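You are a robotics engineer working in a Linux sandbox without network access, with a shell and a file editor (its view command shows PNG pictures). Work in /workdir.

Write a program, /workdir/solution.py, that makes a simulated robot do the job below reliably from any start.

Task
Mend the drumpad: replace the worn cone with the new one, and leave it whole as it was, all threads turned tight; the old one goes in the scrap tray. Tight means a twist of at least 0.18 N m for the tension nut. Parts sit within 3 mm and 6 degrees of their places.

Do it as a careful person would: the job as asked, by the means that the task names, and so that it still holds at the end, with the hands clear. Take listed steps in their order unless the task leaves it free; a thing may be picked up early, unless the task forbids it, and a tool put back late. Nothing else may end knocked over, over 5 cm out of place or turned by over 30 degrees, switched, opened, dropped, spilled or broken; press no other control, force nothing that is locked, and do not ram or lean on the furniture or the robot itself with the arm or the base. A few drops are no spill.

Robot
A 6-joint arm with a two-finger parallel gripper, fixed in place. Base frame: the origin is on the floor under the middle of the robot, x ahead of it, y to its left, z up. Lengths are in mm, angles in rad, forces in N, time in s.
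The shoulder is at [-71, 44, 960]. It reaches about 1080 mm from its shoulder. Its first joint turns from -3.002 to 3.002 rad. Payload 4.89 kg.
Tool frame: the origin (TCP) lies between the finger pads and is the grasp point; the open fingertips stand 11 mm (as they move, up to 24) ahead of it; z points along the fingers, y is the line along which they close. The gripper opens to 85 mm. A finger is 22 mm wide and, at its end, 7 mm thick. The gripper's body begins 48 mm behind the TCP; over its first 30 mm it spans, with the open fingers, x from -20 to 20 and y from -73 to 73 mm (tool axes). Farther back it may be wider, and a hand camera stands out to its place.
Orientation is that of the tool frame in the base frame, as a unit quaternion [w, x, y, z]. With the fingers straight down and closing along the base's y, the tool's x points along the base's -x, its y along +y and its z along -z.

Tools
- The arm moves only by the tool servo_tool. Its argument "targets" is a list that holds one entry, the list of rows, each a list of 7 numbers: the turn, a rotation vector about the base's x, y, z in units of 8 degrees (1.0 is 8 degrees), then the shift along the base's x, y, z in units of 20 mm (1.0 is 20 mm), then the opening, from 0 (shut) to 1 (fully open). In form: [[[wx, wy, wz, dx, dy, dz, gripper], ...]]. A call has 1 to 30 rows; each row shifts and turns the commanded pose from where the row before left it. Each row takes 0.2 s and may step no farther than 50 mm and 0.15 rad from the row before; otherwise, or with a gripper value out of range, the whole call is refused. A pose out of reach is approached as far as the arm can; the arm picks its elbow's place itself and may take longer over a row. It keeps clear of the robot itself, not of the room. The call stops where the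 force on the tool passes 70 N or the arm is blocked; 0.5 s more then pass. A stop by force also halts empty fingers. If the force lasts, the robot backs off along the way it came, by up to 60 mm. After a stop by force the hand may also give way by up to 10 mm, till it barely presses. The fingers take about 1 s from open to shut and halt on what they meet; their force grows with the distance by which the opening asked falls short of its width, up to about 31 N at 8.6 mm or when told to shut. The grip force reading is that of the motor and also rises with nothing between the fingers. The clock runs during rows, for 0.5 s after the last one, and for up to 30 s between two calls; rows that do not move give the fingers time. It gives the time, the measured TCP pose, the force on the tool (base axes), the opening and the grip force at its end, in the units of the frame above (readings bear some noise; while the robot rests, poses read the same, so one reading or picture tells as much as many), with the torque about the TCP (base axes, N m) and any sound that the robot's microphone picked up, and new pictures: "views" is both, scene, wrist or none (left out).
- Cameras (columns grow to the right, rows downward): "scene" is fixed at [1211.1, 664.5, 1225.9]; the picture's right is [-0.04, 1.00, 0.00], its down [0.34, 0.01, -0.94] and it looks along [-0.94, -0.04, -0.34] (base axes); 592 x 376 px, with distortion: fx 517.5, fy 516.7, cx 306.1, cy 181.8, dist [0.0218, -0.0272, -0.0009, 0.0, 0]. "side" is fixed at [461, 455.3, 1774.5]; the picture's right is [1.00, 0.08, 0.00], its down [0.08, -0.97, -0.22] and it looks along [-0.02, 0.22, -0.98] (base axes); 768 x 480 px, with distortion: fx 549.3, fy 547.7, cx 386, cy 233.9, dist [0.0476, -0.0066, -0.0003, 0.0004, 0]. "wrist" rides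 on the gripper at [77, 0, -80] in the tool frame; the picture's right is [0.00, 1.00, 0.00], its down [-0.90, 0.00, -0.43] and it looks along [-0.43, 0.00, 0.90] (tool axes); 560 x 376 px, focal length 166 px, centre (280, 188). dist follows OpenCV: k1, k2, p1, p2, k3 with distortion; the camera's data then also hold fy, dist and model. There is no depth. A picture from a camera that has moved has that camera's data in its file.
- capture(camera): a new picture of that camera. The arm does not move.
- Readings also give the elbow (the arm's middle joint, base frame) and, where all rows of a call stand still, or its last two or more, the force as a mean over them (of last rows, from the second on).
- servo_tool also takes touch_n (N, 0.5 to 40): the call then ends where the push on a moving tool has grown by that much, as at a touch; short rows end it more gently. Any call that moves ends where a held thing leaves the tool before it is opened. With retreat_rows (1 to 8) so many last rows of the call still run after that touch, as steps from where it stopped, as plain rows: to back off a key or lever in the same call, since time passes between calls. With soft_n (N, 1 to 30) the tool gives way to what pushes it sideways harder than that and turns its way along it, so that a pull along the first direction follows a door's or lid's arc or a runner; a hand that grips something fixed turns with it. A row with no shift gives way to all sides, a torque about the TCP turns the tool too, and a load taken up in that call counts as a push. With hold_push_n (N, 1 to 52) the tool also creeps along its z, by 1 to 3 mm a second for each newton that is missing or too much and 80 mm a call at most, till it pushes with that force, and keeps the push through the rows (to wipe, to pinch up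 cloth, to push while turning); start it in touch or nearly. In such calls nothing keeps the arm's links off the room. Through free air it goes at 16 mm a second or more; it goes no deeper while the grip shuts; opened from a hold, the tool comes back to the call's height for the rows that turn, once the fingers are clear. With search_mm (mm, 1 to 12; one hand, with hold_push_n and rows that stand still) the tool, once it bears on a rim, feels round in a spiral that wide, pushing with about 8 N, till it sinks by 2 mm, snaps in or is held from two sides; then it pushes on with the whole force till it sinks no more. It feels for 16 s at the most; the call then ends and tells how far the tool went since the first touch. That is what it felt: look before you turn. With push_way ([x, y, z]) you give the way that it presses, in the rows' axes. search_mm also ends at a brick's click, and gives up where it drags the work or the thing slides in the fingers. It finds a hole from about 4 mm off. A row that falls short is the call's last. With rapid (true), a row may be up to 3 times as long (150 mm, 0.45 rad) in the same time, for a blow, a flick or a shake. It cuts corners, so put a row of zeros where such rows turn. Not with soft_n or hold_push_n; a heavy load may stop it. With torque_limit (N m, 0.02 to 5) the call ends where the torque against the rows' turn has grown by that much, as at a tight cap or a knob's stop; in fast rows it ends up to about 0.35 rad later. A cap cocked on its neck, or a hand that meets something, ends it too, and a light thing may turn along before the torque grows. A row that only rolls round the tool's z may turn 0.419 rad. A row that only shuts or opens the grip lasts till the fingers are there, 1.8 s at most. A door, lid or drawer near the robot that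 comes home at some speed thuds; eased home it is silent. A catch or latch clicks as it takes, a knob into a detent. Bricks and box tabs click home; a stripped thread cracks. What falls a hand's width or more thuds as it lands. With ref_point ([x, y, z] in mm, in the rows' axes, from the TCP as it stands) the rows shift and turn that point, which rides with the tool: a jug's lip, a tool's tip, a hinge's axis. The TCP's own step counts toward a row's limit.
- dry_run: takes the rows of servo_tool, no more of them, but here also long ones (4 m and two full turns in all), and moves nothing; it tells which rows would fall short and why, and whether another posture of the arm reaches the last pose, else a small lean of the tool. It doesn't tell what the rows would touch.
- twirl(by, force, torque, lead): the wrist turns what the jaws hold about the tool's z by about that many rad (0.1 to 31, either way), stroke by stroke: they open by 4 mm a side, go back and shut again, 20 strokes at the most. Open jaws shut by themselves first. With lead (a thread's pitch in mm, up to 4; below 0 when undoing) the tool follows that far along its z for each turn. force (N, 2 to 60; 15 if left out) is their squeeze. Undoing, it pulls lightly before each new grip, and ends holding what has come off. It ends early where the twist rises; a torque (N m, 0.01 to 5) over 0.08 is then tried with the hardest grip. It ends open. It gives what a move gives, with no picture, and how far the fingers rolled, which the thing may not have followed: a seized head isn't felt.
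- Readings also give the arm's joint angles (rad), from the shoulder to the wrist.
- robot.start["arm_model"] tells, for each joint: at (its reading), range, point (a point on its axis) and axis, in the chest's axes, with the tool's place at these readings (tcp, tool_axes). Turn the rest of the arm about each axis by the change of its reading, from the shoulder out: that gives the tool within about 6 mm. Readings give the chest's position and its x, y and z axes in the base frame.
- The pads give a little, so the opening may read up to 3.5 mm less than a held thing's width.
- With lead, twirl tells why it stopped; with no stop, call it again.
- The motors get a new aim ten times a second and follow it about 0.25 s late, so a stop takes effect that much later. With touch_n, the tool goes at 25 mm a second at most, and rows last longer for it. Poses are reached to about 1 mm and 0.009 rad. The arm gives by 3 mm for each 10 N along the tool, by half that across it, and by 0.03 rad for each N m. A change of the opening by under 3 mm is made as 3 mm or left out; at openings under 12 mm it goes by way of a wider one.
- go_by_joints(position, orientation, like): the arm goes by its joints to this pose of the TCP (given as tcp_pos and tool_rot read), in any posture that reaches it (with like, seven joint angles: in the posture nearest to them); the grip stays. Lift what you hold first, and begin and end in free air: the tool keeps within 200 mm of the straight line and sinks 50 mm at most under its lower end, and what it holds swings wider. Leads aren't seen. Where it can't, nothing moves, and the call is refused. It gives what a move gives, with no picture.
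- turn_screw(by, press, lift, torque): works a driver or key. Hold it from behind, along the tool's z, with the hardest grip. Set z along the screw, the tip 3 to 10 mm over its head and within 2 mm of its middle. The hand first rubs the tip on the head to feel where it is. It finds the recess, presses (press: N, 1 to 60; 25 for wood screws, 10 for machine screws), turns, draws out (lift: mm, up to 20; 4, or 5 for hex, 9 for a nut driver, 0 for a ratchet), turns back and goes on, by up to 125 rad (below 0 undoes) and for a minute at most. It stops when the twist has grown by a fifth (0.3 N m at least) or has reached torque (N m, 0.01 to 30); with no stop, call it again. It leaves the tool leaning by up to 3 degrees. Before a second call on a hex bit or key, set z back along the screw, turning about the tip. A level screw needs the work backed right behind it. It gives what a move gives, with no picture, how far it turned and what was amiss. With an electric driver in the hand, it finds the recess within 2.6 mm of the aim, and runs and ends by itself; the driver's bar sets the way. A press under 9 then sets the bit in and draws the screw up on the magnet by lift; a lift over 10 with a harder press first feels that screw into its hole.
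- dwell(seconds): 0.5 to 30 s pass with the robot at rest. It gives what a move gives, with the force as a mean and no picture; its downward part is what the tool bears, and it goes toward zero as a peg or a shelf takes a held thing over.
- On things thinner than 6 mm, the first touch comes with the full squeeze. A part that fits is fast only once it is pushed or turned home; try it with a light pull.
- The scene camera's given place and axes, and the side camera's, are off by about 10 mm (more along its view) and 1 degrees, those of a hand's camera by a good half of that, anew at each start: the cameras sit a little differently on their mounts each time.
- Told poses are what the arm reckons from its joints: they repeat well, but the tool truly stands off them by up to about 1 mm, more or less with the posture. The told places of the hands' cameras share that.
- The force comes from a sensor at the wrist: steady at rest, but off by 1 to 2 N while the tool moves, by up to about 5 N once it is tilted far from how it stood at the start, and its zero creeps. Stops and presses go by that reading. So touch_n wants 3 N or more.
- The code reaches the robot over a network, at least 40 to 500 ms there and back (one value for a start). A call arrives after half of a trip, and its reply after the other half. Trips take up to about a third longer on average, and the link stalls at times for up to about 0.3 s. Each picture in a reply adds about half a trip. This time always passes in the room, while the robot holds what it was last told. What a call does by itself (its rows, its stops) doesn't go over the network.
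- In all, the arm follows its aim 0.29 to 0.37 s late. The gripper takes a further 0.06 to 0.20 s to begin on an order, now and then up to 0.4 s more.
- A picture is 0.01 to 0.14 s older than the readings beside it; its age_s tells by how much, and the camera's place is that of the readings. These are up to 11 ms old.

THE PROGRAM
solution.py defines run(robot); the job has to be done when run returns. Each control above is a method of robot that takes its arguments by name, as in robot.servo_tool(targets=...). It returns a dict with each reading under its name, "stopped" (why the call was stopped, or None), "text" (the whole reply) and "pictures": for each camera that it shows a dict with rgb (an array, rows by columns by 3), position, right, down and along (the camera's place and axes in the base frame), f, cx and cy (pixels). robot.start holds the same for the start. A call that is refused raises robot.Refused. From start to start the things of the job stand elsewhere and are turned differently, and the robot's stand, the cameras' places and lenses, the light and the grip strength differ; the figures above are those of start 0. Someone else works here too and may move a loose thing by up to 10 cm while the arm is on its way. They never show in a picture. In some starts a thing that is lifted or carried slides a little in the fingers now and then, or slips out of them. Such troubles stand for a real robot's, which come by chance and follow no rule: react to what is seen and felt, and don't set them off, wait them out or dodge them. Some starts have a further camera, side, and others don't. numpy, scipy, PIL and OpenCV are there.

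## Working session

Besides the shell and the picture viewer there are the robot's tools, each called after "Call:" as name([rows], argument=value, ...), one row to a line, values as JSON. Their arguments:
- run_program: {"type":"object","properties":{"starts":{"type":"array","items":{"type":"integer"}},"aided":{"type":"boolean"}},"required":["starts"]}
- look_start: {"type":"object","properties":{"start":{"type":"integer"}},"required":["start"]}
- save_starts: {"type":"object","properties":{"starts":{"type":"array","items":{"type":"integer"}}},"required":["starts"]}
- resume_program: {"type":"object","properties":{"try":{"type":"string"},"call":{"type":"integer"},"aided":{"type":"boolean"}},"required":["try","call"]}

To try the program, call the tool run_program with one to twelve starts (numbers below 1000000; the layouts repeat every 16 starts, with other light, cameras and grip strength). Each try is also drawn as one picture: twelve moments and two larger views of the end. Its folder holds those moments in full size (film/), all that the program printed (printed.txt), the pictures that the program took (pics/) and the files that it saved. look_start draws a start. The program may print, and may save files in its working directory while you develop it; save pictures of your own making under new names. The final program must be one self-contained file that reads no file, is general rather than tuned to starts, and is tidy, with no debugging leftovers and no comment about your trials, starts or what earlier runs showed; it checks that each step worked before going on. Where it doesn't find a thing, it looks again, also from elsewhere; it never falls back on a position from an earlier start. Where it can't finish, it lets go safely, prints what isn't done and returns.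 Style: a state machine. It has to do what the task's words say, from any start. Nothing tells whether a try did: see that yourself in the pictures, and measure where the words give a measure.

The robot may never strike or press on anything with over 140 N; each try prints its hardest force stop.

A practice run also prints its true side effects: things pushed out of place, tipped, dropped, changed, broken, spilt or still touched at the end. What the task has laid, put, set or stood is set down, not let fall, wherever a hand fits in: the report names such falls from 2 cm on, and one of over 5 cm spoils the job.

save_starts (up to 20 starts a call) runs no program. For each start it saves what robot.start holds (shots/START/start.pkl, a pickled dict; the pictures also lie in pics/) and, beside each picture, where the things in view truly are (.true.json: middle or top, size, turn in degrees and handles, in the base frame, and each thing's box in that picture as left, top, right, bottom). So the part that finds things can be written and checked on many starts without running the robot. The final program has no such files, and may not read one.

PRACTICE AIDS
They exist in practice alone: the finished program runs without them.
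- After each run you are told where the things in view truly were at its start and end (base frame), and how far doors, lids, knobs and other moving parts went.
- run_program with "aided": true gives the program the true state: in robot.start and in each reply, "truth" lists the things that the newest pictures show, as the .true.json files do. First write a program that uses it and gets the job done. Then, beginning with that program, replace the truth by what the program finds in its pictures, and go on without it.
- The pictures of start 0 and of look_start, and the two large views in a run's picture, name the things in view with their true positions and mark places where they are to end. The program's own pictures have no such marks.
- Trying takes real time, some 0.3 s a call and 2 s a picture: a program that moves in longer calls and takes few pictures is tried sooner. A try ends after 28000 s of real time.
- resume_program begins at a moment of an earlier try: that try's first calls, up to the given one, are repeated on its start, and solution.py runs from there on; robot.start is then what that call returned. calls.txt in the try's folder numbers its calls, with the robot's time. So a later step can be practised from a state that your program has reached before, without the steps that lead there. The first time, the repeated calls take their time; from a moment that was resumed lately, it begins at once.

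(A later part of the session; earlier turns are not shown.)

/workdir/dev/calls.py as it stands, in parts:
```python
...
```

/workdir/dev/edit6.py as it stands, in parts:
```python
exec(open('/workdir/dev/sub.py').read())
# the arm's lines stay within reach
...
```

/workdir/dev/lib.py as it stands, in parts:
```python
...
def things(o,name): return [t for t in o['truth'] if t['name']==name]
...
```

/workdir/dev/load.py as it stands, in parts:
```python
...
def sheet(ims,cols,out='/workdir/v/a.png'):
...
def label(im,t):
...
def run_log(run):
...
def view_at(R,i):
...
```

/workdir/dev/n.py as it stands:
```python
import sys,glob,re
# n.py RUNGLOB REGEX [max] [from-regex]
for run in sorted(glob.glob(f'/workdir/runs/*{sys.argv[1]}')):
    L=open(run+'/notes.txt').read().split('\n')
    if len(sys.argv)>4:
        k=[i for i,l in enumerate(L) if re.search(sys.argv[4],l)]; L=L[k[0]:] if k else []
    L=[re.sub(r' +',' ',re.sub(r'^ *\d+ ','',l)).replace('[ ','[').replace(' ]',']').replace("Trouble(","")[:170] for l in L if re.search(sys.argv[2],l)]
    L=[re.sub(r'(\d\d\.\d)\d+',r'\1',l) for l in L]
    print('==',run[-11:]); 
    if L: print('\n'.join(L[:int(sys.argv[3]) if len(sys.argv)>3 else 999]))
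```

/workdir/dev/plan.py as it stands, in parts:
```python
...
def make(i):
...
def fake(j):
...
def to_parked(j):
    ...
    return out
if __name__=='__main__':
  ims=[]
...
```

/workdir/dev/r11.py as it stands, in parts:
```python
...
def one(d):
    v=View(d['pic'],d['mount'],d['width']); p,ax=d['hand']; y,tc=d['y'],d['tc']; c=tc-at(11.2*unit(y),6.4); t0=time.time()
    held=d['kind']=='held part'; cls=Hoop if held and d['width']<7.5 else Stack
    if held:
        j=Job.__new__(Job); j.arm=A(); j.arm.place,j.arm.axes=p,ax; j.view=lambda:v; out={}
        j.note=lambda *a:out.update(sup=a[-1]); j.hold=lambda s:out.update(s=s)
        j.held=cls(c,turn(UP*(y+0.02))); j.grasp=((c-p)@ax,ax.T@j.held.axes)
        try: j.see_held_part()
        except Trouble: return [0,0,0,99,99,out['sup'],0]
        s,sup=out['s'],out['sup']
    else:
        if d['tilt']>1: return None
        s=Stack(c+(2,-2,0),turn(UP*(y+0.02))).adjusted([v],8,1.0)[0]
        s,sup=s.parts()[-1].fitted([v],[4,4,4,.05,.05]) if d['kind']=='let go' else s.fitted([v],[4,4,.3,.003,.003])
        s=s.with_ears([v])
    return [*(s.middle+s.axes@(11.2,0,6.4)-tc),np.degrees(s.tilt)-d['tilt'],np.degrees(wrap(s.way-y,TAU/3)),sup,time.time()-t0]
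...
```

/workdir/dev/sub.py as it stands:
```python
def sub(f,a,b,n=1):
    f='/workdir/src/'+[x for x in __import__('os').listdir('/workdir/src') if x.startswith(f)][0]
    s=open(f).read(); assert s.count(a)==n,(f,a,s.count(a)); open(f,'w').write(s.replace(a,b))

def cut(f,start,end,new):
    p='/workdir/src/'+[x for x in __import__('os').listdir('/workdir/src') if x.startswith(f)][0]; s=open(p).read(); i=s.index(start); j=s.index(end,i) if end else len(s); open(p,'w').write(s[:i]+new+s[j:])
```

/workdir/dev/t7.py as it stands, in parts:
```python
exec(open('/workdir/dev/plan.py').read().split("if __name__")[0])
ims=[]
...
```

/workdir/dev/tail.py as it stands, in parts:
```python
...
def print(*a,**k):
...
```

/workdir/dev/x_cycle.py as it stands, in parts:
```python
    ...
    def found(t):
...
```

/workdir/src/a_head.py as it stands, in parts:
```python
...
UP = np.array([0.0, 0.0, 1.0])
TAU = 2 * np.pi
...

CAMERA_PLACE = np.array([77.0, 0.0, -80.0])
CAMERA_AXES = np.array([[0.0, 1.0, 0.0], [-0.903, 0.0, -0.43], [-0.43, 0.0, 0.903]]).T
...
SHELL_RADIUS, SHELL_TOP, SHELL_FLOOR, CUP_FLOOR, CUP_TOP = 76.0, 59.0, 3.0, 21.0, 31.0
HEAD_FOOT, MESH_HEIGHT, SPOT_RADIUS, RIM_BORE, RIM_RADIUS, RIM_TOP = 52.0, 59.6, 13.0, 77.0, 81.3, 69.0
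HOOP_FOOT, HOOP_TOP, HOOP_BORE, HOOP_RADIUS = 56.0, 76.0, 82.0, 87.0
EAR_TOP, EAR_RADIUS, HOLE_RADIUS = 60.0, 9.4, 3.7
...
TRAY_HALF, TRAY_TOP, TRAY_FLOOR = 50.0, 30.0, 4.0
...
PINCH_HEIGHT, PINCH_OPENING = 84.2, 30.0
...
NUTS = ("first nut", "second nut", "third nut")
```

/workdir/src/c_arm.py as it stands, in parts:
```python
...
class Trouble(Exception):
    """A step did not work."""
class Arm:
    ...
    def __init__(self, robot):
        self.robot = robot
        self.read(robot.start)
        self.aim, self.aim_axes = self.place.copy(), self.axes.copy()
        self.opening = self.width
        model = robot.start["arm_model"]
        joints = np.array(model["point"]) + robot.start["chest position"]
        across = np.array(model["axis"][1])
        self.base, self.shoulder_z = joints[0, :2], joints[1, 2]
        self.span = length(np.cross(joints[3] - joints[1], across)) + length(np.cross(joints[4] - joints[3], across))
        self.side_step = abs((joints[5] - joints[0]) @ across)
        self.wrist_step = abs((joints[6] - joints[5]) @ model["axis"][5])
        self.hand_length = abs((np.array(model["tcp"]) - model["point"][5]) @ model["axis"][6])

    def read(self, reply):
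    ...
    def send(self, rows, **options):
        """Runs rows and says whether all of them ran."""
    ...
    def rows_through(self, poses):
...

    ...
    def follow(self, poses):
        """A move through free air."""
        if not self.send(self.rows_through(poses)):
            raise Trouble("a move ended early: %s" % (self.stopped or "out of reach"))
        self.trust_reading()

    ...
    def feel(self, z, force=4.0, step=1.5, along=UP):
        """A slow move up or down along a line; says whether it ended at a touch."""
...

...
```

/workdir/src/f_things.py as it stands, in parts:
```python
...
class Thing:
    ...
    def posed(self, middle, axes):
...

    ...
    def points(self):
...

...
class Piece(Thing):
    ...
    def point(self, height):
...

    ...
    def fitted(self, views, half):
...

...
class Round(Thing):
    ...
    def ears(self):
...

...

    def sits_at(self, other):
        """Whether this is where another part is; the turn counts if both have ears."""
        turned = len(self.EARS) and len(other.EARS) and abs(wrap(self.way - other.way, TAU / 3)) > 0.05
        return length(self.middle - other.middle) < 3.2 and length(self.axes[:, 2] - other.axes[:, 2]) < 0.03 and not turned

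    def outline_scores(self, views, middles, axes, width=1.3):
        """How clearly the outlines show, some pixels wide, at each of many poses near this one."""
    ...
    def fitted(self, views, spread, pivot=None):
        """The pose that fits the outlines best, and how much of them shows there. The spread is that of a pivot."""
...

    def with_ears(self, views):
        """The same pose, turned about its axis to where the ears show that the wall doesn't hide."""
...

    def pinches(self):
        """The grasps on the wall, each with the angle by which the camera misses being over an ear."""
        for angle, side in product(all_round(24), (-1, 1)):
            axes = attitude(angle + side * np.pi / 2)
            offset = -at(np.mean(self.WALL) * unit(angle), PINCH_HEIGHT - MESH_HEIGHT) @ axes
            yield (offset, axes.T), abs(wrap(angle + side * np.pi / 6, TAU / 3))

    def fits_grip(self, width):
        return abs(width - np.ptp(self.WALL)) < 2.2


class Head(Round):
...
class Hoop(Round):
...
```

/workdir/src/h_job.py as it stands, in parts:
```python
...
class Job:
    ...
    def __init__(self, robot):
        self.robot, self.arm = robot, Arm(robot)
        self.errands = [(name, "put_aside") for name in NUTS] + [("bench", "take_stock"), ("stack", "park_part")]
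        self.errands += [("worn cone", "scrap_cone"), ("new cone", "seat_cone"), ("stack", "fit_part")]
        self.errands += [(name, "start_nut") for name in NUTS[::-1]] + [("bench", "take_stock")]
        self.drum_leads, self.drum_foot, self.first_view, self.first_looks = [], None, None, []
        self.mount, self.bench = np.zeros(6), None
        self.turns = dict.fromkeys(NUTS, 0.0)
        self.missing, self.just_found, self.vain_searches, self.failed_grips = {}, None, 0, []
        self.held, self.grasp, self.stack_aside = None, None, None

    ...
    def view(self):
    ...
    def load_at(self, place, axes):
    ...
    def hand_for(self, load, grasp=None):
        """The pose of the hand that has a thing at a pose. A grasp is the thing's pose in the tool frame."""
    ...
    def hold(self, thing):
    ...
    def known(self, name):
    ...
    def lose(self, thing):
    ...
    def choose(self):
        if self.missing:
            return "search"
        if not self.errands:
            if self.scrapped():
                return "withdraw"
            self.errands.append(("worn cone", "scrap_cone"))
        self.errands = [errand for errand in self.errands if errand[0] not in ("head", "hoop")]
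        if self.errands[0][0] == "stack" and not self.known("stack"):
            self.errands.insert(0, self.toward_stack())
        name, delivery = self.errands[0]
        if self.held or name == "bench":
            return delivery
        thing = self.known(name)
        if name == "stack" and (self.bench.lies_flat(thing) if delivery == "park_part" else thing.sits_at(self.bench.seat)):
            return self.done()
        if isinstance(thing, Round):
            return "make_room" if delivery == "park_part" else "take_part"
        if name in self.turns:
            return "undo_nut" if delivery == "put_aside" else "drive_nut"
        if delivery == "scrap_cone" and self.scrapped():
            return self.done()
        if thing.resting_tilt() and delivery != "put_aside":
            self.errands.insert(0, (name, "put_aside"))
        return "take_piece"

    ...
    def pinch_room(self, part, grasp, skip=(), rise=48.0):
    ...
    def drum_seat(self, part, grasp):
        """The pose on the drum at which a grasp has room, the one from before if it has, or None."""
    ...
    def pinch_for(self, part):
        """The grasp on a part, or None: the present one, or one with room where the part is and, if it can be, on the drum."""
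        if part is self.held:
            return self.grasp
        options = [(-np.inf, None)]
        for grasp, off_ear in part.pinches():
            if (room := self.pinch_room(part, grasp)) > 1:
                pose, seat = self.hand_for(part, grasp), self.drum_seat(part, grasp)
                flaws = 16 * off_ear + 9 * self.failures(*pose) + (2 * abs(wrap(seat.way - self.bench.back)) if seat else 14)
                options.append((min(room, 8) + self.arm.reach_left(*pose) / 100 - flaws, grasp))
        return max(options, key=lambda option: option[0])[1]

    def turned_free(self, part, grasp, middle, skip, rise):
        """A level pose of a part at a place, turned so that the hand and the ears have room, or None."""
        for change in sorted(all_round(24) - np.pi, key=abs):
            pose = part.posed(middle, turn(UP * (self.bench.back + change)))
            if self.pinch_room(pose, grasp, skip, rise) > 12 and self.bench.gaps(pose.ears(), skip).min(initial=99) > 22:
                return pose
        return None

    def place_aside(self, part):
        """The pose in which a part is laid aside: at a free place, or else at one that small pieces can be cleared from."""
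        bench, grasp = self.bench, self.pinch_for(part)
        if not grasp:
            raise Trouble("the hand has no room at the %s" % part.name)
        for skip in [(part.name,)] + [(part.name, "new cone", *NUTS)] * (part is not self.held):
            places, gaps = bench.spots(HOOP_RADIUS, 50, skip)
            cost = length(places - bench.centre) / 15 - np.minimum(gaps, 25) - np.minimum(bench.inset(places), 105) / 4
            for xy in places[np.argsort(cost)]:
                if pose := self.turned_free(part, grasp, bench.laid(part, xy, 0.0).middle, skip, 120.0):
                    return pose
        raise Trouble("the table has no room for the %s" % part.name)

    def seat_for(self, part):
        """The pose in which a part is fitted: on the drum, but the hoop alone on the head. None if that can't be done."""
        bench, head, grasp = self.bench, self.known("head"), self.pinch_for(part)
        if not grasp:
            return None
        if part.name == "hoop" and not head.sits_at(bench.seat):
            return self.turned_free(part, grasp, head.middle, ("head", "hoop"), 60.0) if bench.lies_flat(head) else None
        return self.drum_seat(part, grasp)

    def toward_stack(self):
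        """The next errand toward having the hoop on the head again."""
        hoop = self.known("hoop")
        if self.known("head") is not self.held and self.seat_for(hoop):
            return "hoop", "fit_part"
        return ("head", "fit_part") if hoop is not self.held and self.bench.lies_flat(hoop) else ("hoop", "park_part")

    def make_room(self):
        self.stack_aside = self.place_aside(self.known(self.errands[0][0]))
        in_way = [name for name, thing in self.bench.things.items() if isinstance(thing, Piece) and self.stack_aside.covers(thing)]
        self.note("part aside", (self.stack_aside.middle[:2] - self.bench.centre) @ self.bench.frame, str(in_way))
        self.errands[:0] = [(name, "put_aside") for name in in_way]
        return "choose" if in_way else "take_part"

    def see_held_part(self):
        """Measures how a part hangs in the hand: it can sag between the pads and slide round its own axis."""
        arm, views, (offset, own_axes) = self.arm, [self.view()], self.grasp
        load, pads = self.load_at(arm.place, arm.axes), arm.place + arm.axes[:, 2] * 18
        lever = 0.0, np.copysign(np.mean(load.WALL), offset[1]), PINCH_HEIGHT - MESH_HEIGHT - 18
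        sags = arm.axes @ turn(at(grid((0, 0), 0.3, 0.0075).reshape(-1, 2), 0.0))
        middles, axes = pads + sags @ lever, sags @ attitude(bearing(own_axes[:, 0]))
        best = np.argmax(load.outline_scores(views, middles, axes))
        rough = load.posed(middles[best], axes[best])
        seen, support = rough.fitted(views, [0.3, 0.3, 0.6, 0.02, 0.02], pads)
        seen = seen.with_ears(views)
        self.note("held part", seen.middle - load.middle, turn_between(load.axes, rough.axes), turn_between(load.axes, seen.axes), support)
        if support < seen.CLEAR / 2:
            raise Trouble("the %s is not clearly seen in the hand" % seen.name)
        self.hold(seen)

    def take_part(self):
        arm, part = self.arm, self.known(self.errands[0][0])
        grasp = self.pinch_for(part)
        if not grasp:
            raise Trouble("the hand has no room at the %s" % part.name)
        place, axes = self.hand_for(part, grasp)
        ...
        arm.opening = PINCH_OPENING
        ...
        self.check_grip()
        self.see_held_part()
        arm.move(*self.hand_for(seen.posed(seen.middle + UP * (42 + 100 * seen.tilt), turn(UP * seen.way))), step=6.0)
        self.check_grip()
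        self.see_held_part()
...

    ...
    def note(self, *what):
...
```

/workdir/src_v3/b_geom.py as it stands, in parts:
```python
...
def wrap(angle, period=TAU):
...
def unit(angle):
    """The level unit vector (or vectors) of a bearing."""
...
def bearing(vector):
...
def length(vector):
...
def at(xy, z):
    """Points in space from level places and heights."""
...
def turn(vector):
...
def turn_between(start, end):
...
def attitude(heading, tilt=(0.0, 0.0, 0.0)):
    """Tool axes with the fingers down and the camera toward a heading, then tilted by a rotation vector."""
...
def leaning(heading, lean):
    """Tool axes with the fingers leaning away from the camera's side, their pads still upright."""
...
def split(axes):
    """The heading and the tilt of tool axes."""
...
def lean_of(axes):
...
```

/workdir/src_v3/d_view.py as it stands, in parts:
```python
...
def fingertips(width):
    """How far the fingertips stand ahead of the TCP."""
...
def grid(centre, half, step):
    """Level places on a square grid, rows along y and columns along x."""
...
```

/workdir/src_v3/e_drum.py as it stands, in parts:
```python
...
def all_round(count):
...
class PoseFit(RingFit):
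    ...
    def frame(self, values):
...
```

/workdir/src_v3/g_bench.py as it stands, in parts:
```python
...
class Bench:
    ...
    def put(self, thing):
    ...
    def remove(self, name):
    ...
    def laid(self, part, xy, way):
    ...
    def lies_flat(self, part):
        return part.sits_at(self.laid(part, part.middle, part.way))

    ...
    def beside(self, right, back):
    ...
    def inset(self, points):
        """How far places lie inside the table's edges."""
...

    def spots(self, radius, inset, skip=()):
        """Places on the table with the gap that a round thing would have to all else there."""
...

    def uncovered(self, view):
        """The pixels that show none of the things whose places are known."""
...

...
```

```bash
cd /workdir; for s in 120 123 125; do python dev/n.py "020_start$s" 'close|TRUTH' 4 DROP; done;  python dev/n.py "020_start129" '.' 46 DROP | grep -v confirm | cut -c1-150; cat > dev/q.py <<'E'
exec(open('/workdir/dev/load.py').read())
ims=[]
for run,c in (('020_start120',340),('020_start123',590),('020_start125',344),('020_start129',460)):
    R=run_log(run); i=[k for k in R[4] if k>=c][0]; ims.append(label(view_at(R,i).rgb,run))
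sheet(ims,2)
E
python dev/q.py
```

```text
== 20_start120
#344 close [516.0 740.0 787.8] 0.492 -4.266 2.412
#344 TRUTH head [516. 740. 787.] 28 11.0 [122.5 9.585]
#354 close [516.6 740.7 787.4] 0.491 -4.411 1.839
#354 TRUTH hoop [513. 753. 787.] 28 17.0 [123.5 9.725]
== 20_start123
#601 close [374.0 810.8 788.1] 0.476 -3.486 1.836
#601 TRUTH head [374. 810. 788.] 28 78.0 [122.7 9.054]
#611 close [373.8 811.0 786.6] 0.493 -3.689 1.118
#611 TRUTH hoop [365. 819. 791.] 28 59.0 [122.6 9.366]
== 20_start125
#348 close [491.4 776.7 786.4] 0.461 -3.388 2.129
#348 TRUTH head [492. 777. 786.] 27 75.0 [132.1 1.838]
#358 close [491.7 777.3 785.6] 0.471 -3.459 1.439
#358 TRUTH hoop [483. 784. 791.] 27 71.0 [132.8 2.001]
== 20_start129
#359 DROP 0.854
#360 > recover stack
#363 > search stack
#367 leads head [1002.3 162.2 747.4 1.769] [1009.3 179.3 871.2 -1.]
#373 close [1002.0 162.1 748.2] 0.026 -4.706 1.985
#373 TRUTH head [1002. 163. 748.] 0 -2.0 [137.4 -136.5]
#373 > search stack
#377 leads hoop [1001.2 161.0 755.7 0.941] [1002.0 162.1 748.2 -1.]
#383 close [1002.6 155.8 755.6] 0.168 -4.645 1.62
#383 TRUTH hoop [1003. 167. 764.] 9 4.0 [138.1 -142.8]
#383 > take_part hoop
#383 pinch 47.0 8.622 True 0.168
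#386 part seen [-0.311 -0.071 0.552] -0.0 1.182 [2.463]
#394 held part [-0.744 -0.518 -0.865] [0.003 0.002 0.] [-0.003 0.004 -0.007] 0.749
#396 held part [0.14 0.372 0.011] [-0.006 0.008 0.] [-0.002 -0.001 0.004] 0.812
#396 > fit_part hoop
#398 held part [-0.354 0.013 -0.693] [-0.015 0.002 -0.] [-0.007 0.005 -0.003] 1.045
#402 swivelled [0.481 0.357 12.2] None [0.1 0.3 -0.9] [-0.12 0.1 0.03]
#403 down hoop True [-0.419 0.257 8.008] 5.5
#407 let go [-1.362 -0.513 0.425] [0.001 0.008 -0.007] 1.497
#407 > search hoop
#411 leads head [1001.1 161.9 747.9 1.871] [1002.0 162.1 748.2 -1.]
#417 close [1001.4 162.0 748.1] 0.009 -4.706 2.038
#417 TRUTH head [1001. 163. 748.] 0 -2.0 [136.8 -136.7]
#417 > take_part stack
#417 pinch 30.0 39.2 True 0.0
#419 part seen [0.386 0.053 0.152] -0.0 2.87 [3.19]
#424 held part [-0.667 -0.711 -0.449] [-0.005 0.008 -0.] [0.001 0.006 0.007] 2.12
#426 held part [-0.188 0.2 0.341] [-0.013 -0.002 0.] [-0.001 -0.001 0.003] 2.048
#426 > fit_part stack
#428 held part [-0.245 0.159 -0.398] [-0.012 0.004 -0.] [-0.002 0.003 -0.004] 2.119
#431 swivelled [0.239 -0.281 12.3] None [0.3 0.9 -1.] [-0.21 0.04 0.07]
#432 down stack True [-0.361 -0.281 4.545] 9.2
#434 held part [-1.227 -2.111 -13.2] [-0.157 0.078 0.001] [-0.15 0.072 -0.017] 1.52
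#440 swivelled [-0.136 -0.365 12.0] None [0.8 1.2 -1.2] [-0.22 0.14 0.03]
#441 down stack True [0.064 -0.065 3.957] 9.2
#443 held part [0.556 -0.315 -3.122] [-0.047 0.009 -0.008] [-0.033 0.011 -0.001] 1.534
#448 down stack True [-0.083 -0.394 19.6] 9.7
#450 held part [-0.023 0.005 -2.192] [-0.037 0.003 -0.011] [-0.024 0.012 0.003] 1.615
#455 down stack True [0.325 0.275 20.9] 9.7
#455 !! fit_part 'the stack does not go on')
#455 > recover stack
#457 > park_part stack
#463 down stack True [0.213 0.383 3.327] 9.7
#467 let go [0.913 0.191 -0.193] [0.005 -0.001 -0.] 1.425
#467 > take_part stack
```

View /workdir/v/a.png

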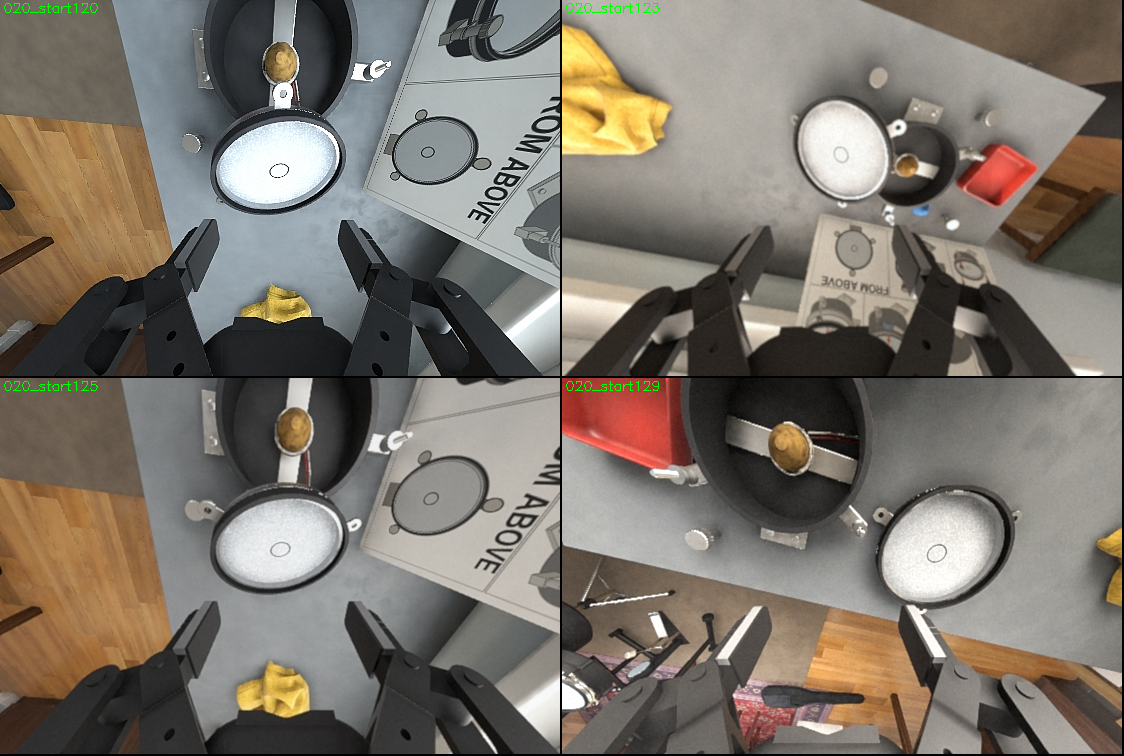

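```bash
cd /workdir; python dev/n.py "020_start130" '.' 52 DROP | grep -v -e confirm -e leads | cut -c1-150; python dev/calls.py 020_start130 385 396;  python dev/n.py "020_start131" '.' 36 DROP | grep -v -e confirm -e leads | cut -c1-150
```

```text
== 20_start130
#317 DROP 0.811
#318 > recover stack
#321 > search stack
#331 close [514.6 804.5 748.6] 0.035 -3.076 2.015
#331 TRUTH head [514. 805. 748.] 0 89.0 [167.6 5.894]
#331 > search stack
#341 close [519.2 803.4 755.1] 0.138 -3.098 1.519
#341 TRUTH hoop [509. 803. 763.] 8 93.0 [170.0 1.865]
#341 > make_room hoop
#341 part aside [-240.5 -141.1] []
#341 > take_part hoop
#341 pinch 92.2 1.187 True 0.138
#343 part seen [0.058 1.234 0.239] -0.0 1.038 [2.383]
#346 !! take_part 'the grip on the hoop reads 10.8 mm')
#346 > recover hoop
#349 > search bench
#359 close [525.7 801.9 755.1] 0.135 -3.159 1.487
#359 TRUTH hoop [515. 802. 763.] 8 88.0 [173.5 -3.822]
#359 > take_stock bench
#363 > search stack
#373 close [521.0 802.9 748.9] 0.036 -3.076 1.997
#373 TRUTH head [521. 803. 748.] 0 85.0 [170.9 0.245]
#373 > make_room hoop
#373 part aside [-240.5 -141.1] []
#373 > take_part hoop
#373 pinch 16.2 7.3 True 0.135
#375 part seen [0.739 0.269 0.552] -0.0 0.946 [1.99]
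#380 held part [-0.212 -0.307 -0.537] [0.011 0.011 -0.001] [0.005 0.006 0.003] 0.996
#382 held part [-0.027 0.239 0.482] [-0.015 -0.001 -0.] [-0.005 -0.003 -0.004] 1.022
#382 > park_part hoop
#388 down hoop True [-0.332 -0.378 -0.003] 5.7
#390 !! park_part 'a move ended early: out of reach')
#390 > recover hoop
#393 > search bench
#394 !! search 'a move ended early: stopped in row 4: the force on the tool passed its limit at 105 N (the readings are from after the stop); the comm
#394 > recover bench
#397 > search bench
#398 !! search 'a move ended early: stopped in row 3: the force on the tool passed its limit at 84 N (the readings are from after the stop); the comma
#398 > recover bench
#401 > search bench
#402 !! search 'a move ended early: stopped in row 3: the force on the tool passed its limit at 107 N (the readings are from after the stop); the comm
386 servo 1 d [-0.1, -0.2, -0.2] w [0.0, 0.0, 0.0] g0 | 907.2 [352.4, 492.8, 791.0] F [-0.7, 0.0, -0.8] T 0.0 w 5.7 31.8 q6 -2.08  
387 servo 1 d [0.0, 0.2, 0.0] w [0.0, 0.0, 0.0] g0 | 908.4 [352.5, 493.5, 791.5] F [-0.7, 0.0, -1.1] T 0.0 w 5.7 31.6 q6 -2.09  
388 servo 30 d [0.0, 0.0, -35.0] w [0.0, 0.0, 0.0] g0 touch_n=3.5 | 913.4 [352.1, 492.9, 769.0] F [-0.9, -0.4, 0.0] T 0.0 w 5.7 31.4 q6 -2.09 stopped in row 21: the force on the tool changed by as much  
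389 servo 1 d [0.0, 0.0, 0.0] w [0.0, 0.0, 0.0] g30 | 914.9 [352.1, 492.8, 769.0] F [-1.1, -0.7, 0.1] T 0.0 w 30.0 0.1 q6 -2.09  
390 servo 2 d [0.0, 0.0, 30.0] w [0.0, 0.0, 0.0] g30 | 916.9 [350.3, 484.0, 789.7] F [-1.8, -26.2, -18.4] T 0.29 w 33.5 11.3 q6 -2.10  
391 servo 2 d [0.0, 0.0, 0.0] w [0.0, 0.0, 0.0] g30 | 918.2 [350.3, 484.0, 789.7] F [-2.0, -26.1, -18.8] T 0.3 w 33.5 10.9 q6 -2.10  
392 servo 1 d [0.0, 0.0, 0.0] w [0.0, 0.0, 0.0] g48 | 920.9 [350.1, 483.0, 788.2] F [-0.8, 0.0, -0.4] T -0.02 w 47.5 0.4 q6 -2.10  
393 servo 7 d [0.0, 0.0, 26.5] w [0.0, 0.0, 0.0] g48 touch_n=15.0 | 923.1 [351.1, 489.4, 812.9] F [-0.8, -2.9, -1.5] T 0.03 w 48.1 1.3 q6 -2.09 stopped in row 7: the force on the tool changed by as much a 
394 servo 10 d [-20.7, -77.7, 167.8] w [-0.0, -0.0, -0.6] g85 | 924.5 [350.2, 477.0, 827.2] F [-0.7, -3.5, -4.5] T 0.06 w 85.3 0.0 q6 -2.14 stopped in row 4: the force on the tool passed its limit at  
395 servo 2 d [0.0, 0.0, 0.0] w [0.0, 0.0, 0.0] g85 | 927.0 [351.0, 477.1, 825.6] F [-1.1, -0.1, -1.0] T -0.01 w 84.8 0.0 q6 -2.13  
396 servo 1 d [0.0, 0.0, 0.0] w [0.0, 0.0, 0.0] g85 | 928.1 [351.0, 477.1, 825.6] F [-0.8, -0.1, -1.0] T -0.01 w 84.8 0.0 q6 -2.13  
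== 20_start131
#322 DROP 0.91
#323 > recover stack
#326 > search stack
#336 close [554.6 823.6 748.2] 0.005 -3.688 2.196
#336 TRUTH head [556. 823. 748.] 0 59.0 [159.8 -109.8]
#336 > search stack
#346 close [590.6 789.1 753.7] 0.228 -3.571 1.366
#346 TRUTH hoop [583. 792. 762.] 13 65.0 [160.8 -159.7]
#346 > take_part hoop
#346 pinch 107.8 10.7 True 0.228
#348 part seen [-0.163 -0.185 0.668] -0.0 1.211 [2.674]
#355 held part [0.454 0.172 -0.54] [-0.003 -0.006 -0.] [-0.005 -0.001 0.011] 0.93
#357 held part [-0.152 -0.003 -0.041] [0.005 0.001 0.] [0.001 0.001 -0.014] 0.939
#357 > fit_part hoop
#359 held part [-0.247 0.074 -0.295] [0.001 0.008 0.] [-0.001 0.003 0.004] 0.986
#364 down hoop True [-0.204 -0.165 25.2] 5.6
#366 held part [-0.905 0.616 0.669] [0.09 0.144 -0.001] [0.094 0.147 0.009] 1.003
#371 down hoop True [0.555 0.087 25.0] 6.0
#373 held part [-0.984 0.371 0.295] [0.067 0.104 -0.004] [0.076 0.116 0.01] 0.443
#378 down hoop True [0.324 -0.497 22.4] 6.0
#380 held part [4.306 -7.368 -19.2] [-0.34 -0.092 -0.048] [-0.34 -0.091 -0.041] 0.188
#380 !! fit_part 'the hoop is not clearly seen in the hand')
#380 > recover hoop
#382 > fit_part hoop
#384 held part [3.426 -7.829 -22.2] [-0.333 -0.009 -0.055] [-0.334 -0.008 -0.051] 0.263
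#384 !! fit_part 'the hoop is not clearly seen in the hand')
#384 > recover hoop
#386 > fit_part hoop
#388 held part [3.634 -7.677 -21.5] [-0.327 -0.013 -0.054] [-0.333 -0.019 -0.047] 0.252
#388 !! fit_part 'the hoop is not clearly seen in the hand')
#388 > recover hoop
#390 > fit_part hoop
#392 held part [4.036 -7.412 -19.9] [-0.335 -0.069 -0.05] [-0.334 -0.066 -0.04] 0.206
#392 !! fit_part 'the hoop is not clearly seen in the hand')
```

```bash
cd /workdir; python dev/n.py "020_start127" 'held part|swiv|down stack|fit_part' 22 'fit_part' | cut -c1-150; python dev/n.py "020_start12[0-5]" 'swiv' 3 | cut -c1-150
```

```text
== 20_start127
#148 > fit_part stack
#150 held part [-0.914 -0.663 -6.005] [-0.053 0.066 0.] [-0.054 0.068 0.004] 0.629
#155 down stack True [0.176 -0.604 16.3] 9.6
#157 held part [0.125 0.444 4.474] [0.045 -0.056 0.002] [0.042 -0.056 -0.005] 1.717
#162 down stack True [-0.508 -0.639 18.6] 9.6
#164 held part [-0.024 0.348 -0.111] [0.011 0. 0.] [-0.001 0.002 0.] 1.79
#170 swivelled [0.253 -0.239 12.1] None [-0.8 -1. -1.9] [0.14 0.02 -0.02]
#171 down stack True [0.053 -0.139 0.115] 9.6
#182 held part [0.221 0.085 -0.051] [-0.005 0.005 -0.] [-0.004 0.007 0.01] 1.904
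#184 held part [0.102 0.039 -0.177] [-0.001 -0.001 -0.] [-0.002 -0.001 -0.003] 1.864
#188 down stack True [0.199 0.82 0.146] 9.6
#199 held part [-0.174 0.028 0.024] [0.002 -0.005 0.] [-0.001 -0.002 0.01] 1.598
#201 held part [-0.039 -0.042 0.103] [0.002 -0.002 -0.] [-0.001 0.001 -0.004] 1.538
#201 > fit_part stack
#203 held part [-0.723 -0.166 -5.591] [-0.046 0.064 0.] [-0.049 0.066 0.007] 0.635
#205 down stack True [0.084 -0.464 18.3] 9.6
#207 held part [0.376 0.185 5.23] [0.047 -0.064 0.001] [0.048 -0.062 -0.009] 1.571
#211 swivelled [0.011 -0.547 12.1] None [-0.2 -1.1 -1.] [0.04 0.09 0.03]
#212 down stack True [0.211 -0.347 -0.045] 9.6
#223 held part [-0.263 0.224 -2.34] [0.02 0.031 -0.] [0.011 0.029 0.021] 1.896
#225 held part [0.21 0.102 0.341] [0.009 -0.006 -0.] [-0.001 -0.002 -0.007] 1.915
#229 down stack True [0.388 -0.309 0.128] 9.6
== 20_start120
#148 swivelled [0.137 -0.085 11.9] None [-0.1 0.1 -1.] [-0.12 0.07 0.01]
#189 swivelled [-0.231 0.182 12.2] None [0.7 -0.3 -1.] [-0.05 0.18 0.]
#234 swivelled [0.121 -0.105 12.7] None [0.4 -0.2 -1.5] [-0.05 0.16 0.]
== 20_start121
#152 swivelled [0.664 0.412 12.1] None [-0.9 -0.8 -1.6] [0.01 -0.04 0.01]
#191 swivelled [-0.011 0.492 12.1] None [-1. -0.5 -1.5] [-0.03 -0.05 0.01]
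#229 swivelled [0.995 0.173 11.8] None [-0.6 0.1 -1.5] [-0.11 0.03 0.]
== 20_start122
#237 swivelled [0.168 0.07 12.2] None [-0.2 0.5 -1.7] [-0.19 0.09 -0.01]
#277 swivelled [0.447 0.198 12.6] None [-0.2 0.5 -1.6] [-0.15 0.06 -0.03]
#316 swivelled [0.1 0.071 12.1] None [-0.5 0.5 -1.4] [-0.17 0.06 -0.03]
== 20_start123
#207 swivelled [-0.253 0.369 11.8] None [0. -0.8 0.1] [0.1 0.04 -0.01]
#214 swivelled [-0.342 0.322 11.7] None [-0.7 -0.4 0.3] [0.03 -0.08 0.]
#220 swivelled [0.024 0.098 12.3] None [0.9 -0.4 0.8] [0.04 0.15 -0.01]
== 20_start124
#144 swivelled [-0.098 0.048 12.3] None [0.4 0.1 -2.] [-0.15 0.16 0.02]
#183 swivelled [0.348 0.192 12.4] None [0.3 0.3 -2.8] [-0.13 0.16 0.03]
#221 swivelled [0.13 0.221 12.8] None [-0.7 -0.1 -2.3] [-0.15 0.05 0.06]
== 20_start125
#155 swivelled [0.535 -0.032 11.8] None [-0.6 0.1 -1.] [-0.09 0. -0.03]
#196 swivelled [0.394 -0.17 12.3] None [-0.4 -0.5 -1.6] [-0.01 0.05 -0.02]
#241 swivelled [0.389 0.29 11.5] None [-0.3 0.4 -1.9] [-0.14 0.05 -0.04]
```

```bash
cd /workdir; cat > dev/edit8.py <<'E'
exec(open('/workdir/dev/sub.py').read())
cut('f','    def pinches(self):','    def fits_grip','''    def pinches(self):
        """The grasps on the wall, each with its flaw: the fingers slant across the wall, or the camera is not over an ear."""
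        for angle, side in product(all_round(24), (-1, 1)):
            heading, tip = angle + side * np.pi / 2, at(np.mean(self.WALL) * unit(angle), PINCH_HEIGHT - MESH_HEIGHT - fingertips(0))
            for lean in {0.0, round(-lean_of(self.axes @ attitude(heading)), 1)}:
                axes = leaning(heading, lean)
                place = tip + UP * 11 * abs(np.sin(lean)) - axes[:, 2] * fingertips(0)
                yield (-place @ axes, axes.T), abs(wrap(angle + side * np.pi / 6, TAU / 3)) + 2 * abs(lean)

''')
sub('f','''    def sits_at(self, other):''','''    def sits_at(self, other, tilt=0.03):''')
sub('f','length(self.axes[:, 2] - other.axes[:, 2]) < 0.03 and not turned','length(self.axes[:, 2] - other.axes[:, 2]) < tilt and not turned')
sub('g','part.sits_at(self.laid(part, part.middle, part.way))','part.sits_at(self.laid(part, part.middle, part.way), 0.04)')
cut('g','    def spots(self','    def uncovered','''    def spots(self, radius, inset, skip=(), hollow=False):
        """Places on the table, away from its corners, with the gap that a disc or a ring would have to all else there."""
        def gap(xy):
            return np.minimum(self.gaps(self.point(xy), skip), length(xy - self.centre) - SHELL_RADIUS)

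        places = grid(self.centre, 330, 10.0).reshape(-1, 2)
        places = places[(self.inset(places) > inset) & (length(places - self.beside(-self.left, -self.front)) > radius + 20)]
        gaps = np.min([gap(places + radius * way) for way in unit(all_round(48))], axis=0) - 3 if hollow else gap(places) - radius
        free = gaps > 4
        if "tray" in self.things and not hollow:
            free &= length(places - self.things["tray"].middle[:2]) > TRAY_HALF
        return places[free], gaps[free]

''')
sub('h','for grasp, off_ear in part.pinches():','for grasp, flaw in part.pinches():')
sub('h','flaws = 16 * off_ear +','flaws = 16 * flaw +')
cut('h','    def turned_free(self','    def place_aside','''    def turned_free(self, part, grasp, middle, skip, rise):
        """A level pose of a part at a place, turned so that it and the hand have room, now and for a new grasp. Or None."""
        for change in sorted(all_round(24) - np.pi, key=abs):
            pose = part.posed(middle, turn(UP * (self.bench.back + change)))
            if (self.pinch_room(pose, grasp, skip, rise) > 12 and self.bench.gaps(pose.ears(), skip).min(initial=99) > 22
                    and self.bench.gaps(pose.points(), skip).min() > 2
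                    and any(self.pinch_room(pose, anew, skip, rise) > 8 for anew, _ in pose.pinches())):
                return pose
        return None

''')
sub('h','bench.spots(HOOP_RADIUS, 50, skip)','bench.spots(HOOP_RADIUS, 50, skip, not part.MESH)')
cut('h','    def toward_stack','    def make_room','''    def toward_stack(self):
        """The next errand toward having the hoop on the head again."""
        head, hoop = self.known("head"), self.known("hoop")
        if hoop is self.held:
            return "hoop", "fit_part" if self.seat_for(hoop) else "park_part"
        return "head" if head is self.held or self.bench.lies_flat(hoop) and not self.seat_for(hoop) else "hoop", "fit_part"

''')
cut('h','    def see_held_part','    def take_part','''    def see_held_part(self):
        """Measures how a part hangs in the hand: it can sag between the pads and slide round its own axis."""
        arm, views, (heading, sag) = self.arm, [self.view()], split(self.grasp[1])
        load, pads = self.load_at(arm.place, arm.axes), arm.place + arm.axes[:, 2] * 18
        lever = 0.0, np.copysign(np.mean(load.WALL), self.grasp[0][1]), (pads - load.middle) @ load.axes[:, 2]
        sags = arm.axes @ turn(at(grid(sag, 0.3, 0.0075).reshape(-1, 2), 0.0))
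        middles, axes = pads + sags @ lever, sags @ attitude(heading)
        seeds = [load.posed(middles[index], axes[index]) for index in (len(sags) // 2, np.argmax(load.outline_scores(views, middles, axes)))]
        seen, support = max((seed.fitted(views, [0.3, 0.3, 0.6, 0.02, 0.02], pads) for seed in seeds), key=lambda found: found[1])
        seen = seen.with_ears(views)
        self.note("held part", seen.middle - load.middle, turn_between(load.axes, seen.axes), support)
        if support < seen.CLEAR / 2:
            raise Trouble("the %s is not clearly seen in the hand" % seen.name)
        self.hold(seen)

''')
sub('h','''        self.see_held_part()
        return self.errands[0][1]
''','''        self.see_held_part()
        return self.lose(self.known("head")) if part.name == "hoop" else self.errands[0][1]
''')
sub('h','''        self.errands = [errand for errand in self.errands if errand[0] not in ("head", "hoop")]
''','''        if self.held and self.errands[0] == (self.held.name, "park_part"):
            return "park_part"
        self.errands = [errand for errand in self.errands if errand[0] not in ("head", "hoop")]
''')
# gentle moves after a knock
sub('c','''        if not self.send(self.rows_through(poses)):
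            raise Trouble(''','''        gently, self.wary_moves = {"touch_n": 25.0} if self.wary_moves > 0 else {}, self.wary_moves - 1
        if not self.send(self.rows_through(poses), **gently):
            self.wary_moves = 6 * ("force" in (self.stopped or ""))
            raise Trouble(''')
sub('c','"""A move through free air."""','"""A move through free air. After one that has met something, the next few go slowly and stop at a touch."""')
sub('c','''        self.opening = self.width
''','''        self.opening, self.wary_moves = self.width, 0
''')
E
python dev/edit8.py; cat > dev/plan2.py <<'E'
exec(open('/workdir/dev/plan.py').read().split("if __name__")[0])
from multiprocessing import Pool
def one(i):
    j=make(i); b=j.bench; fake(j); out=f'{i}:'; L=lambda p:np.round((p[:2]-b.centre)@b.frame)
    to_parked(j); st=b.remove('stack'); g=j.grasp
    for f in (0,1):
      try:
        d=unit(bearing(st.middle[:2]-b.centre)) if f else b.frame[:,0]
        head=Head(b.point(b.centre+124*d,47.5),turn(at(unit(bearing(d)+np.pi/2),0.)*0.48)@st.axes); b.remove('hoop'); b.put(head)
        j.held=Hoop(st.middle,st.axes); j.grasp=g; t0=time.time(); hp=j.place_aside(j.held); out+=f' | hoop {L(hp.middle)} {time.time()-t0:.0f}s'; j.held=None; b.put(hp)
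        gr=j.pinch_for(head)
        if not gr: out+=' NO PINCH'; continue
        p,ax=j.hand_for(head,gr); out+=f' head room {j.pinch_room(head,gr):.0f} slant {length(split(gr[1])[1]):.1f} handtilt {length(split(ax)[1]):.2f} seat {bool(j.drum_seat(head,gr))}'
        b.put(Head(b.seat.middle,b.seat.axes)); out+=f' hoop back {bool(j.seat_for(hp))}'
      except Trouble as e: out+=' | TROUBLE '+str(e)
    return out
if __name__=='__main__':
    with Pool(2) as P: print('\n'.join(P.map(one,range(16))))
E
time python dev/plan2.py; python dev/r11.py
```

```text
0: | hoop [-191.   49.] 0s head room 9 slant 0.5 handtilt 0.12 seat True hoop back True | hoop [-191.   49.] 1s head room 28 slant 0.5 handtilt 0.03 seat True hoop back True
1: | TROUBLE the table has no room for the hoop | TROUBLE the table has no room for the hoop
2: | hoop [ 255. -141.] 1s head room 25 slant 0.4 handtilt 0.23 seat True hoop back True | hoop [ 255. -141.] 0s head room 10 slant 0.4 handtilt 0.28 seat True hoop back True
3: | TROUBLE the table has no room for the hoop | TROUBLE the table has no room for the hoop
4: | hoop [ 240. -141.] 1s head room 17 slant 0.5 handtilt 0.02 seat True hoop back True | TROUBLE the table has no room for the hoop
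5: | hoop [ 283. -113.] 0s head room 25 slant 0.4 handtilt 0.23 seat True hoop back True | hoop [ 283. -113.] 0s head room 10 slant 0.4 handtilt 0.28 seat True hoop back True
6: | hoop [ 283. -113.] 0s head room 25 slant 0.4 handtilt 0.23 seat True hoop back True | hoop [ 283. -113.] 0s head room 10 slant 0.4 handtilt 0.28 seat True hoop back True
7: | hoop [-233.  -21.] 1s NO PINCH | hoop [-233.  -21.] 1s head room 15 slant 0.5 handtilt 0.04 seat True hoop back True
8: | hoop [-163.   64.] 0s head room 13 slant 0.4 handtilt 0.34 seat True hoop back True | hoop [ 262. -134.] 0s head room 16 slant 0.4 handtilt 0.29 seat True hoop back True
9: | hoop [-205.   49.] 0s head room 9 slant 0.5 handtilt 0.12 seat True hoop back True | hoop [-205.   49.] 0s head room 28 slant 0.5 handtilt 0.03 seat True hoop back True
10: | TROUBLE the table has no room for the hoop | TROUBLE the table has no room for the hoop
11: | hoop [ 283. -113.] 0s head room 25 slant 0.4 handtilt 0.23 seat True hoop back True | hoop [ 283. -113.] 0s head room 10 slant 0.4 handtilt 0.28 seat True hoop back True
12: | TROUBLE the table has no room for the hoop | TROUBLE the table has no room for the hoop
13: | hoop [ 255. -141.] 1s head room 23 slant 0.5 handtilt 0.12 seat True hoop back True | hoop [ 255. -141.] 1s head room 23 slant 0.5 handtilt 0.12 seat True hoop back True
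14: | TROUBLE the table has no room for the hoop | TROUBLE the table has no room for the hoop
15: | hoop [-190.   50.] 0s head room 27 slant 0.5 handtilt 0.12 seat True hoop back True | hoop [-190.   50.] 0s head room 27 slant 0.5 handtilt 0.12 seat True hoop back True
27 102/200h(-5,3,s0.4) 102/209h(-3,-1,s1.2) 106/272h(-6,2,s0.6) 106/287h(-2,-1,s1.8) 106/292h(-2,-1,s1.8) 106/299h(-2,-1,s1.7) 106/408h(-2,-1,s1.7) 106/416h(-2,-1,s1.7) 106/462h(-3,-1,s1.8) 106/469h(-2,-1,s1.7) 106/488h(-2,-1,s1.8) 106/533h(-4,-1,s1.2) t96/134h(-4,1,s1.1) t98/131h(99,99,s0.3) t99/174h(-2,1,s1.7) 109/156h(-3,2,s0.7) 112/173h(99,99,s0.3) 113/235h(-0,2,s1.5) 113/243h(-0,2,s1.6) 114/259l(2,-52,s0.6) 115/176h(4,-1,s0.5) 115/187h(7,-1,s0.5) 115/194h(1,-2,s0.4) 118/199h(-2,2,s1.6)
   held part 281 mean [-0.48 -0.43  0.39 -0.29  0.14  1.91  0.39] sd [0.83 0.72 0.65 0.51 0.5 ] sup [0.64 1.63 1.94]
   part seen 98 mean [-0.72 -0.29  0.27  0.19  0.28  2.53  0.1 ] sd [0.62 0.52 0.18 0.06 0.34] sup [0.62 2.2  2.57]
   let go 62 mean [-0.24 -0.43  0.18  0.55  0.04  1.48  0.08] sd [0.55 0.61 0.35 0.37 0.43] sup [1.05 1.12 1.46]
real	0m28.079s
user	0m48.874s
sys	0m2.614s
```

```bash
cd /workdir; cat > dev/edit9.py <<'E'
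exec(open('/workdir/dev/sub.py').read())
sub('h','''(pads - load.middle) @ load.axes[:, 2]
''','''self.pad_height
''')
sub('h','''        self.hold(seen)
        if arm.feel(''','''        self.hold(seen)
        self.pad_height = (PADS - grasp[0]) @ grasp[1][:, 2]
        if arm.feel(''')
sub('h','arm.place + arm.axes[:, 2] * 18','arm.place + arm.axes @ PADS')
sub('a','CAMERA_PLACE =','PADS = np.array([0.0, 0.0, 18.0])\nCAMERA_PLACE =')
sub('h','self.held, self.grasp, self.stack_aside = None, None, None','self.held, self.grasp, self.pad_height, self.stack_aside = None, None, None, None')
cut('h','    def turned_free(self','    def seat_for','''    def turned_free(self, part, grasp, middle, skip, spare):
        """A level pose of a part at a place, turned so that it and the hand have room to spare, also for a new grasp. Or None."""
        gaps, rise = self.bench.gaps, 48 + 6 * spare
        for change in sorted(all_round(24) - np.pi, key=abs):
            pose = part.posed(middle, turn(UP * (self.bench.back + change)))
            if (self.pinch_room(pose, grasp, skip, rise) > spare and gaps(pose.ears(), skip).min(initial=99) > EAR_RADIUS + spare
                    and gaps(pose.points(), skip).min() > 2
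                    and any(self.pinch_room(pose, anew, skip, rise) > spare for anew, _ in pose.pinches())):
                return pose
        return None

    def place_aside(self, part):
        """The pose in which a part is laid aside: at a free place, or at one that can be cleared, or else at a tight one."""
        bench, grasp = self.bench, self.pinch_for(part)
        if not grasp:
            raise Trouble("the hand has no room at the %s" % part.name)
        skips = [(part.name,)] + [(part.name, "new cone", *NUTS)] * (part is not self.held)
        for (inset, spare), skip in product(((50, 12), (25, 4)), skips):
            places, gaps = bench.spots(HOOP_RADIUS, inset, skip, not part.MESH)
            cost = length(places - bench.centre) / 15 - np.minimum(gaps, 25) - np.minimum(bench.inset(places), 105) / 4
            for xy in places[np.argsort(cost)]:
                if pose := self.turned_free(part, grasp, bench.laid(part, xy, 0.0).middle, skip, spare):
                    return pose
        raise Trouble("the table has no room for the %s" % part.name)

''')
sub('h','head.middle, ("head", "hoop"), 60.0) if','head.middle, ("head", "hoop"), 4) if')
E
python dev/edit9.py; sed -i 's/j.held=cls(c/j.pad_height=6.6; j.held=cls(c/' dev/r11.py;  python dev/plan2.py | cut -c1-180; python dev/r11.py
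```

```text
0: | hoop [-191.   49.] 0s head room 9 slant 0.5 handtilt 0.12 seat True hoop back True | hoop [-191.   49.] 1s head room 28 slant 0.5 handtilt 0.03 seat True hoop back True
1: | hoop [-120. -160.] 1s NO PINCH | hoop [-120. -160.] 2s head room 40 slant 0.5 handtilt 0.09 seat True hoop back True
2: | hoop [ 255. -141.] 1s head room 25 slant 0.4 handtilt 0.23 seat True hoop back True | hoop [ 255. -141.] 0s head room 10 slant 0.4 handtilt 0.28 seat True hoop back True
3: | hoop [-262.   78.] 2s NO PINCH | hoop [-262.   78.] 2s head room 15 slant 0.5 handtilt 0.04 seat True hoop back True
4: | hoop [ 240. -141.] 1s head room 17 slant 0.5 handtilt 0.02 seat True hoop back True | hoop [ 255. -170.] 1s head room 13 slant 0.5 handtilt 0.09 seat True hoop back True
5: | hoop [ 283. -113.] 0s head room 25 slant 0.4 handtilt 0.23 seat True hoop back True | hoop [ 283. -113.] 0s head room 10 slant 0.4 handtilt 0.28 seat True hoop back True
6: | hoop [ 283. -113.] 0s head room 25 slant 0.4 handtilt 0.23 seat True hoop back True | hoop [ 283. -113.] 0s head room 10 slant 0.4 handtilt 0.28 seat True hoop back True
7: | hoop [-233.  -21.] 1s NO PINCH | hoop [-233.  -21.] 1s head room 15 slant 0.5 handtilt 0.04 seat True hoop back True
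8: | hoop [-163.   64.] 0s head room 13 slant 0.4 handtilt 0.34 seat True hoop back True | hoop [ 262. -134.] 0s head room 16 slant 0.4 handtilt 0.29 seat True hoop back True
9: | hoop [-205.   49.] 0s head room 9 slant 0.5 handtilt 0.12 seat True hoop back True | hoop [-205.   49.] 0s head room 28 slant 0.5 handtilt 0.03 seat True hoop back True
10: | hoop [-198.  -99.] 1s NO PINCH | hoop [-198.  -99.] 1s head room 21 slant 0.4 handtilt 0.18 seat True hoop back True
11: | hoop [ 283. -113.] 0s head room 25 slant 0.4 handtilt 0.23 seat True hoop back True | hoop [ 283. -113.] 0s head room 10 slant 0.4 handtilt 0.28 seat True hoop back True
12: | hoop [-247.   64.] 2s NO PINCH | hoop [-247.   64.] 2s head room 15 slant 0.5 handtilt 0.04 seat True hoop back True
13: | hoop [ 255. -141.] 1s head room 23 slant 0.5 handtilt 0.12 seat True hoop back True | hoop [ 255. -141.] 1s head room 23 slant 0.5 handtilt 0.12 seat True hoop back True
14: | hoop [ 220. -170.] 1s head room 9 slant 0.5 handtilt 0.12 seat True hoop back True | TROUBLE the table has no room for the hoop
15: | hoop [-190.   50.] 0s head room 27 slant 0.5 handtilt 0.12 seat True hoop back True | hoop [-190.   50.] 0s head room 27 slant 0.5 handtilt 0.12 seat True hoop back True
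9 t96/197h(-1,2,s1.8) t98/131h(99,99,s0.2) 112/173h(99,99,s0.3) 114/259l(2,-52,s0.6) 115/170h(4,-0,s0.6) 115/176h(4,-1,s0.5) 115/182h(2,1,s0.7) 115/187h(99,99,s0.3) 115/194h(99,99,s0.4)
   held part 299 mean [-0.46 -0.52  0.59 -0.01  0.15  1.95  0.43] sd [0.84 0.63 0.49 0.48 0.51] sup [1.26 1.6  1.99]
   part seen 98 mean [-0.72 -0.29  0.27  0.19  0.28  2.53  0.1 ] sd [0.62 0.52 0.18 0.06 0.34] sup [0.62 2.2  2.57]
   let go 62 mean [-0.24 -0.43  0.18  0.55  0.04  1.48  0.08] sd [0.55 0.61 0.35 0.37 0.43] sup [1.05 1.12 1.46]
```

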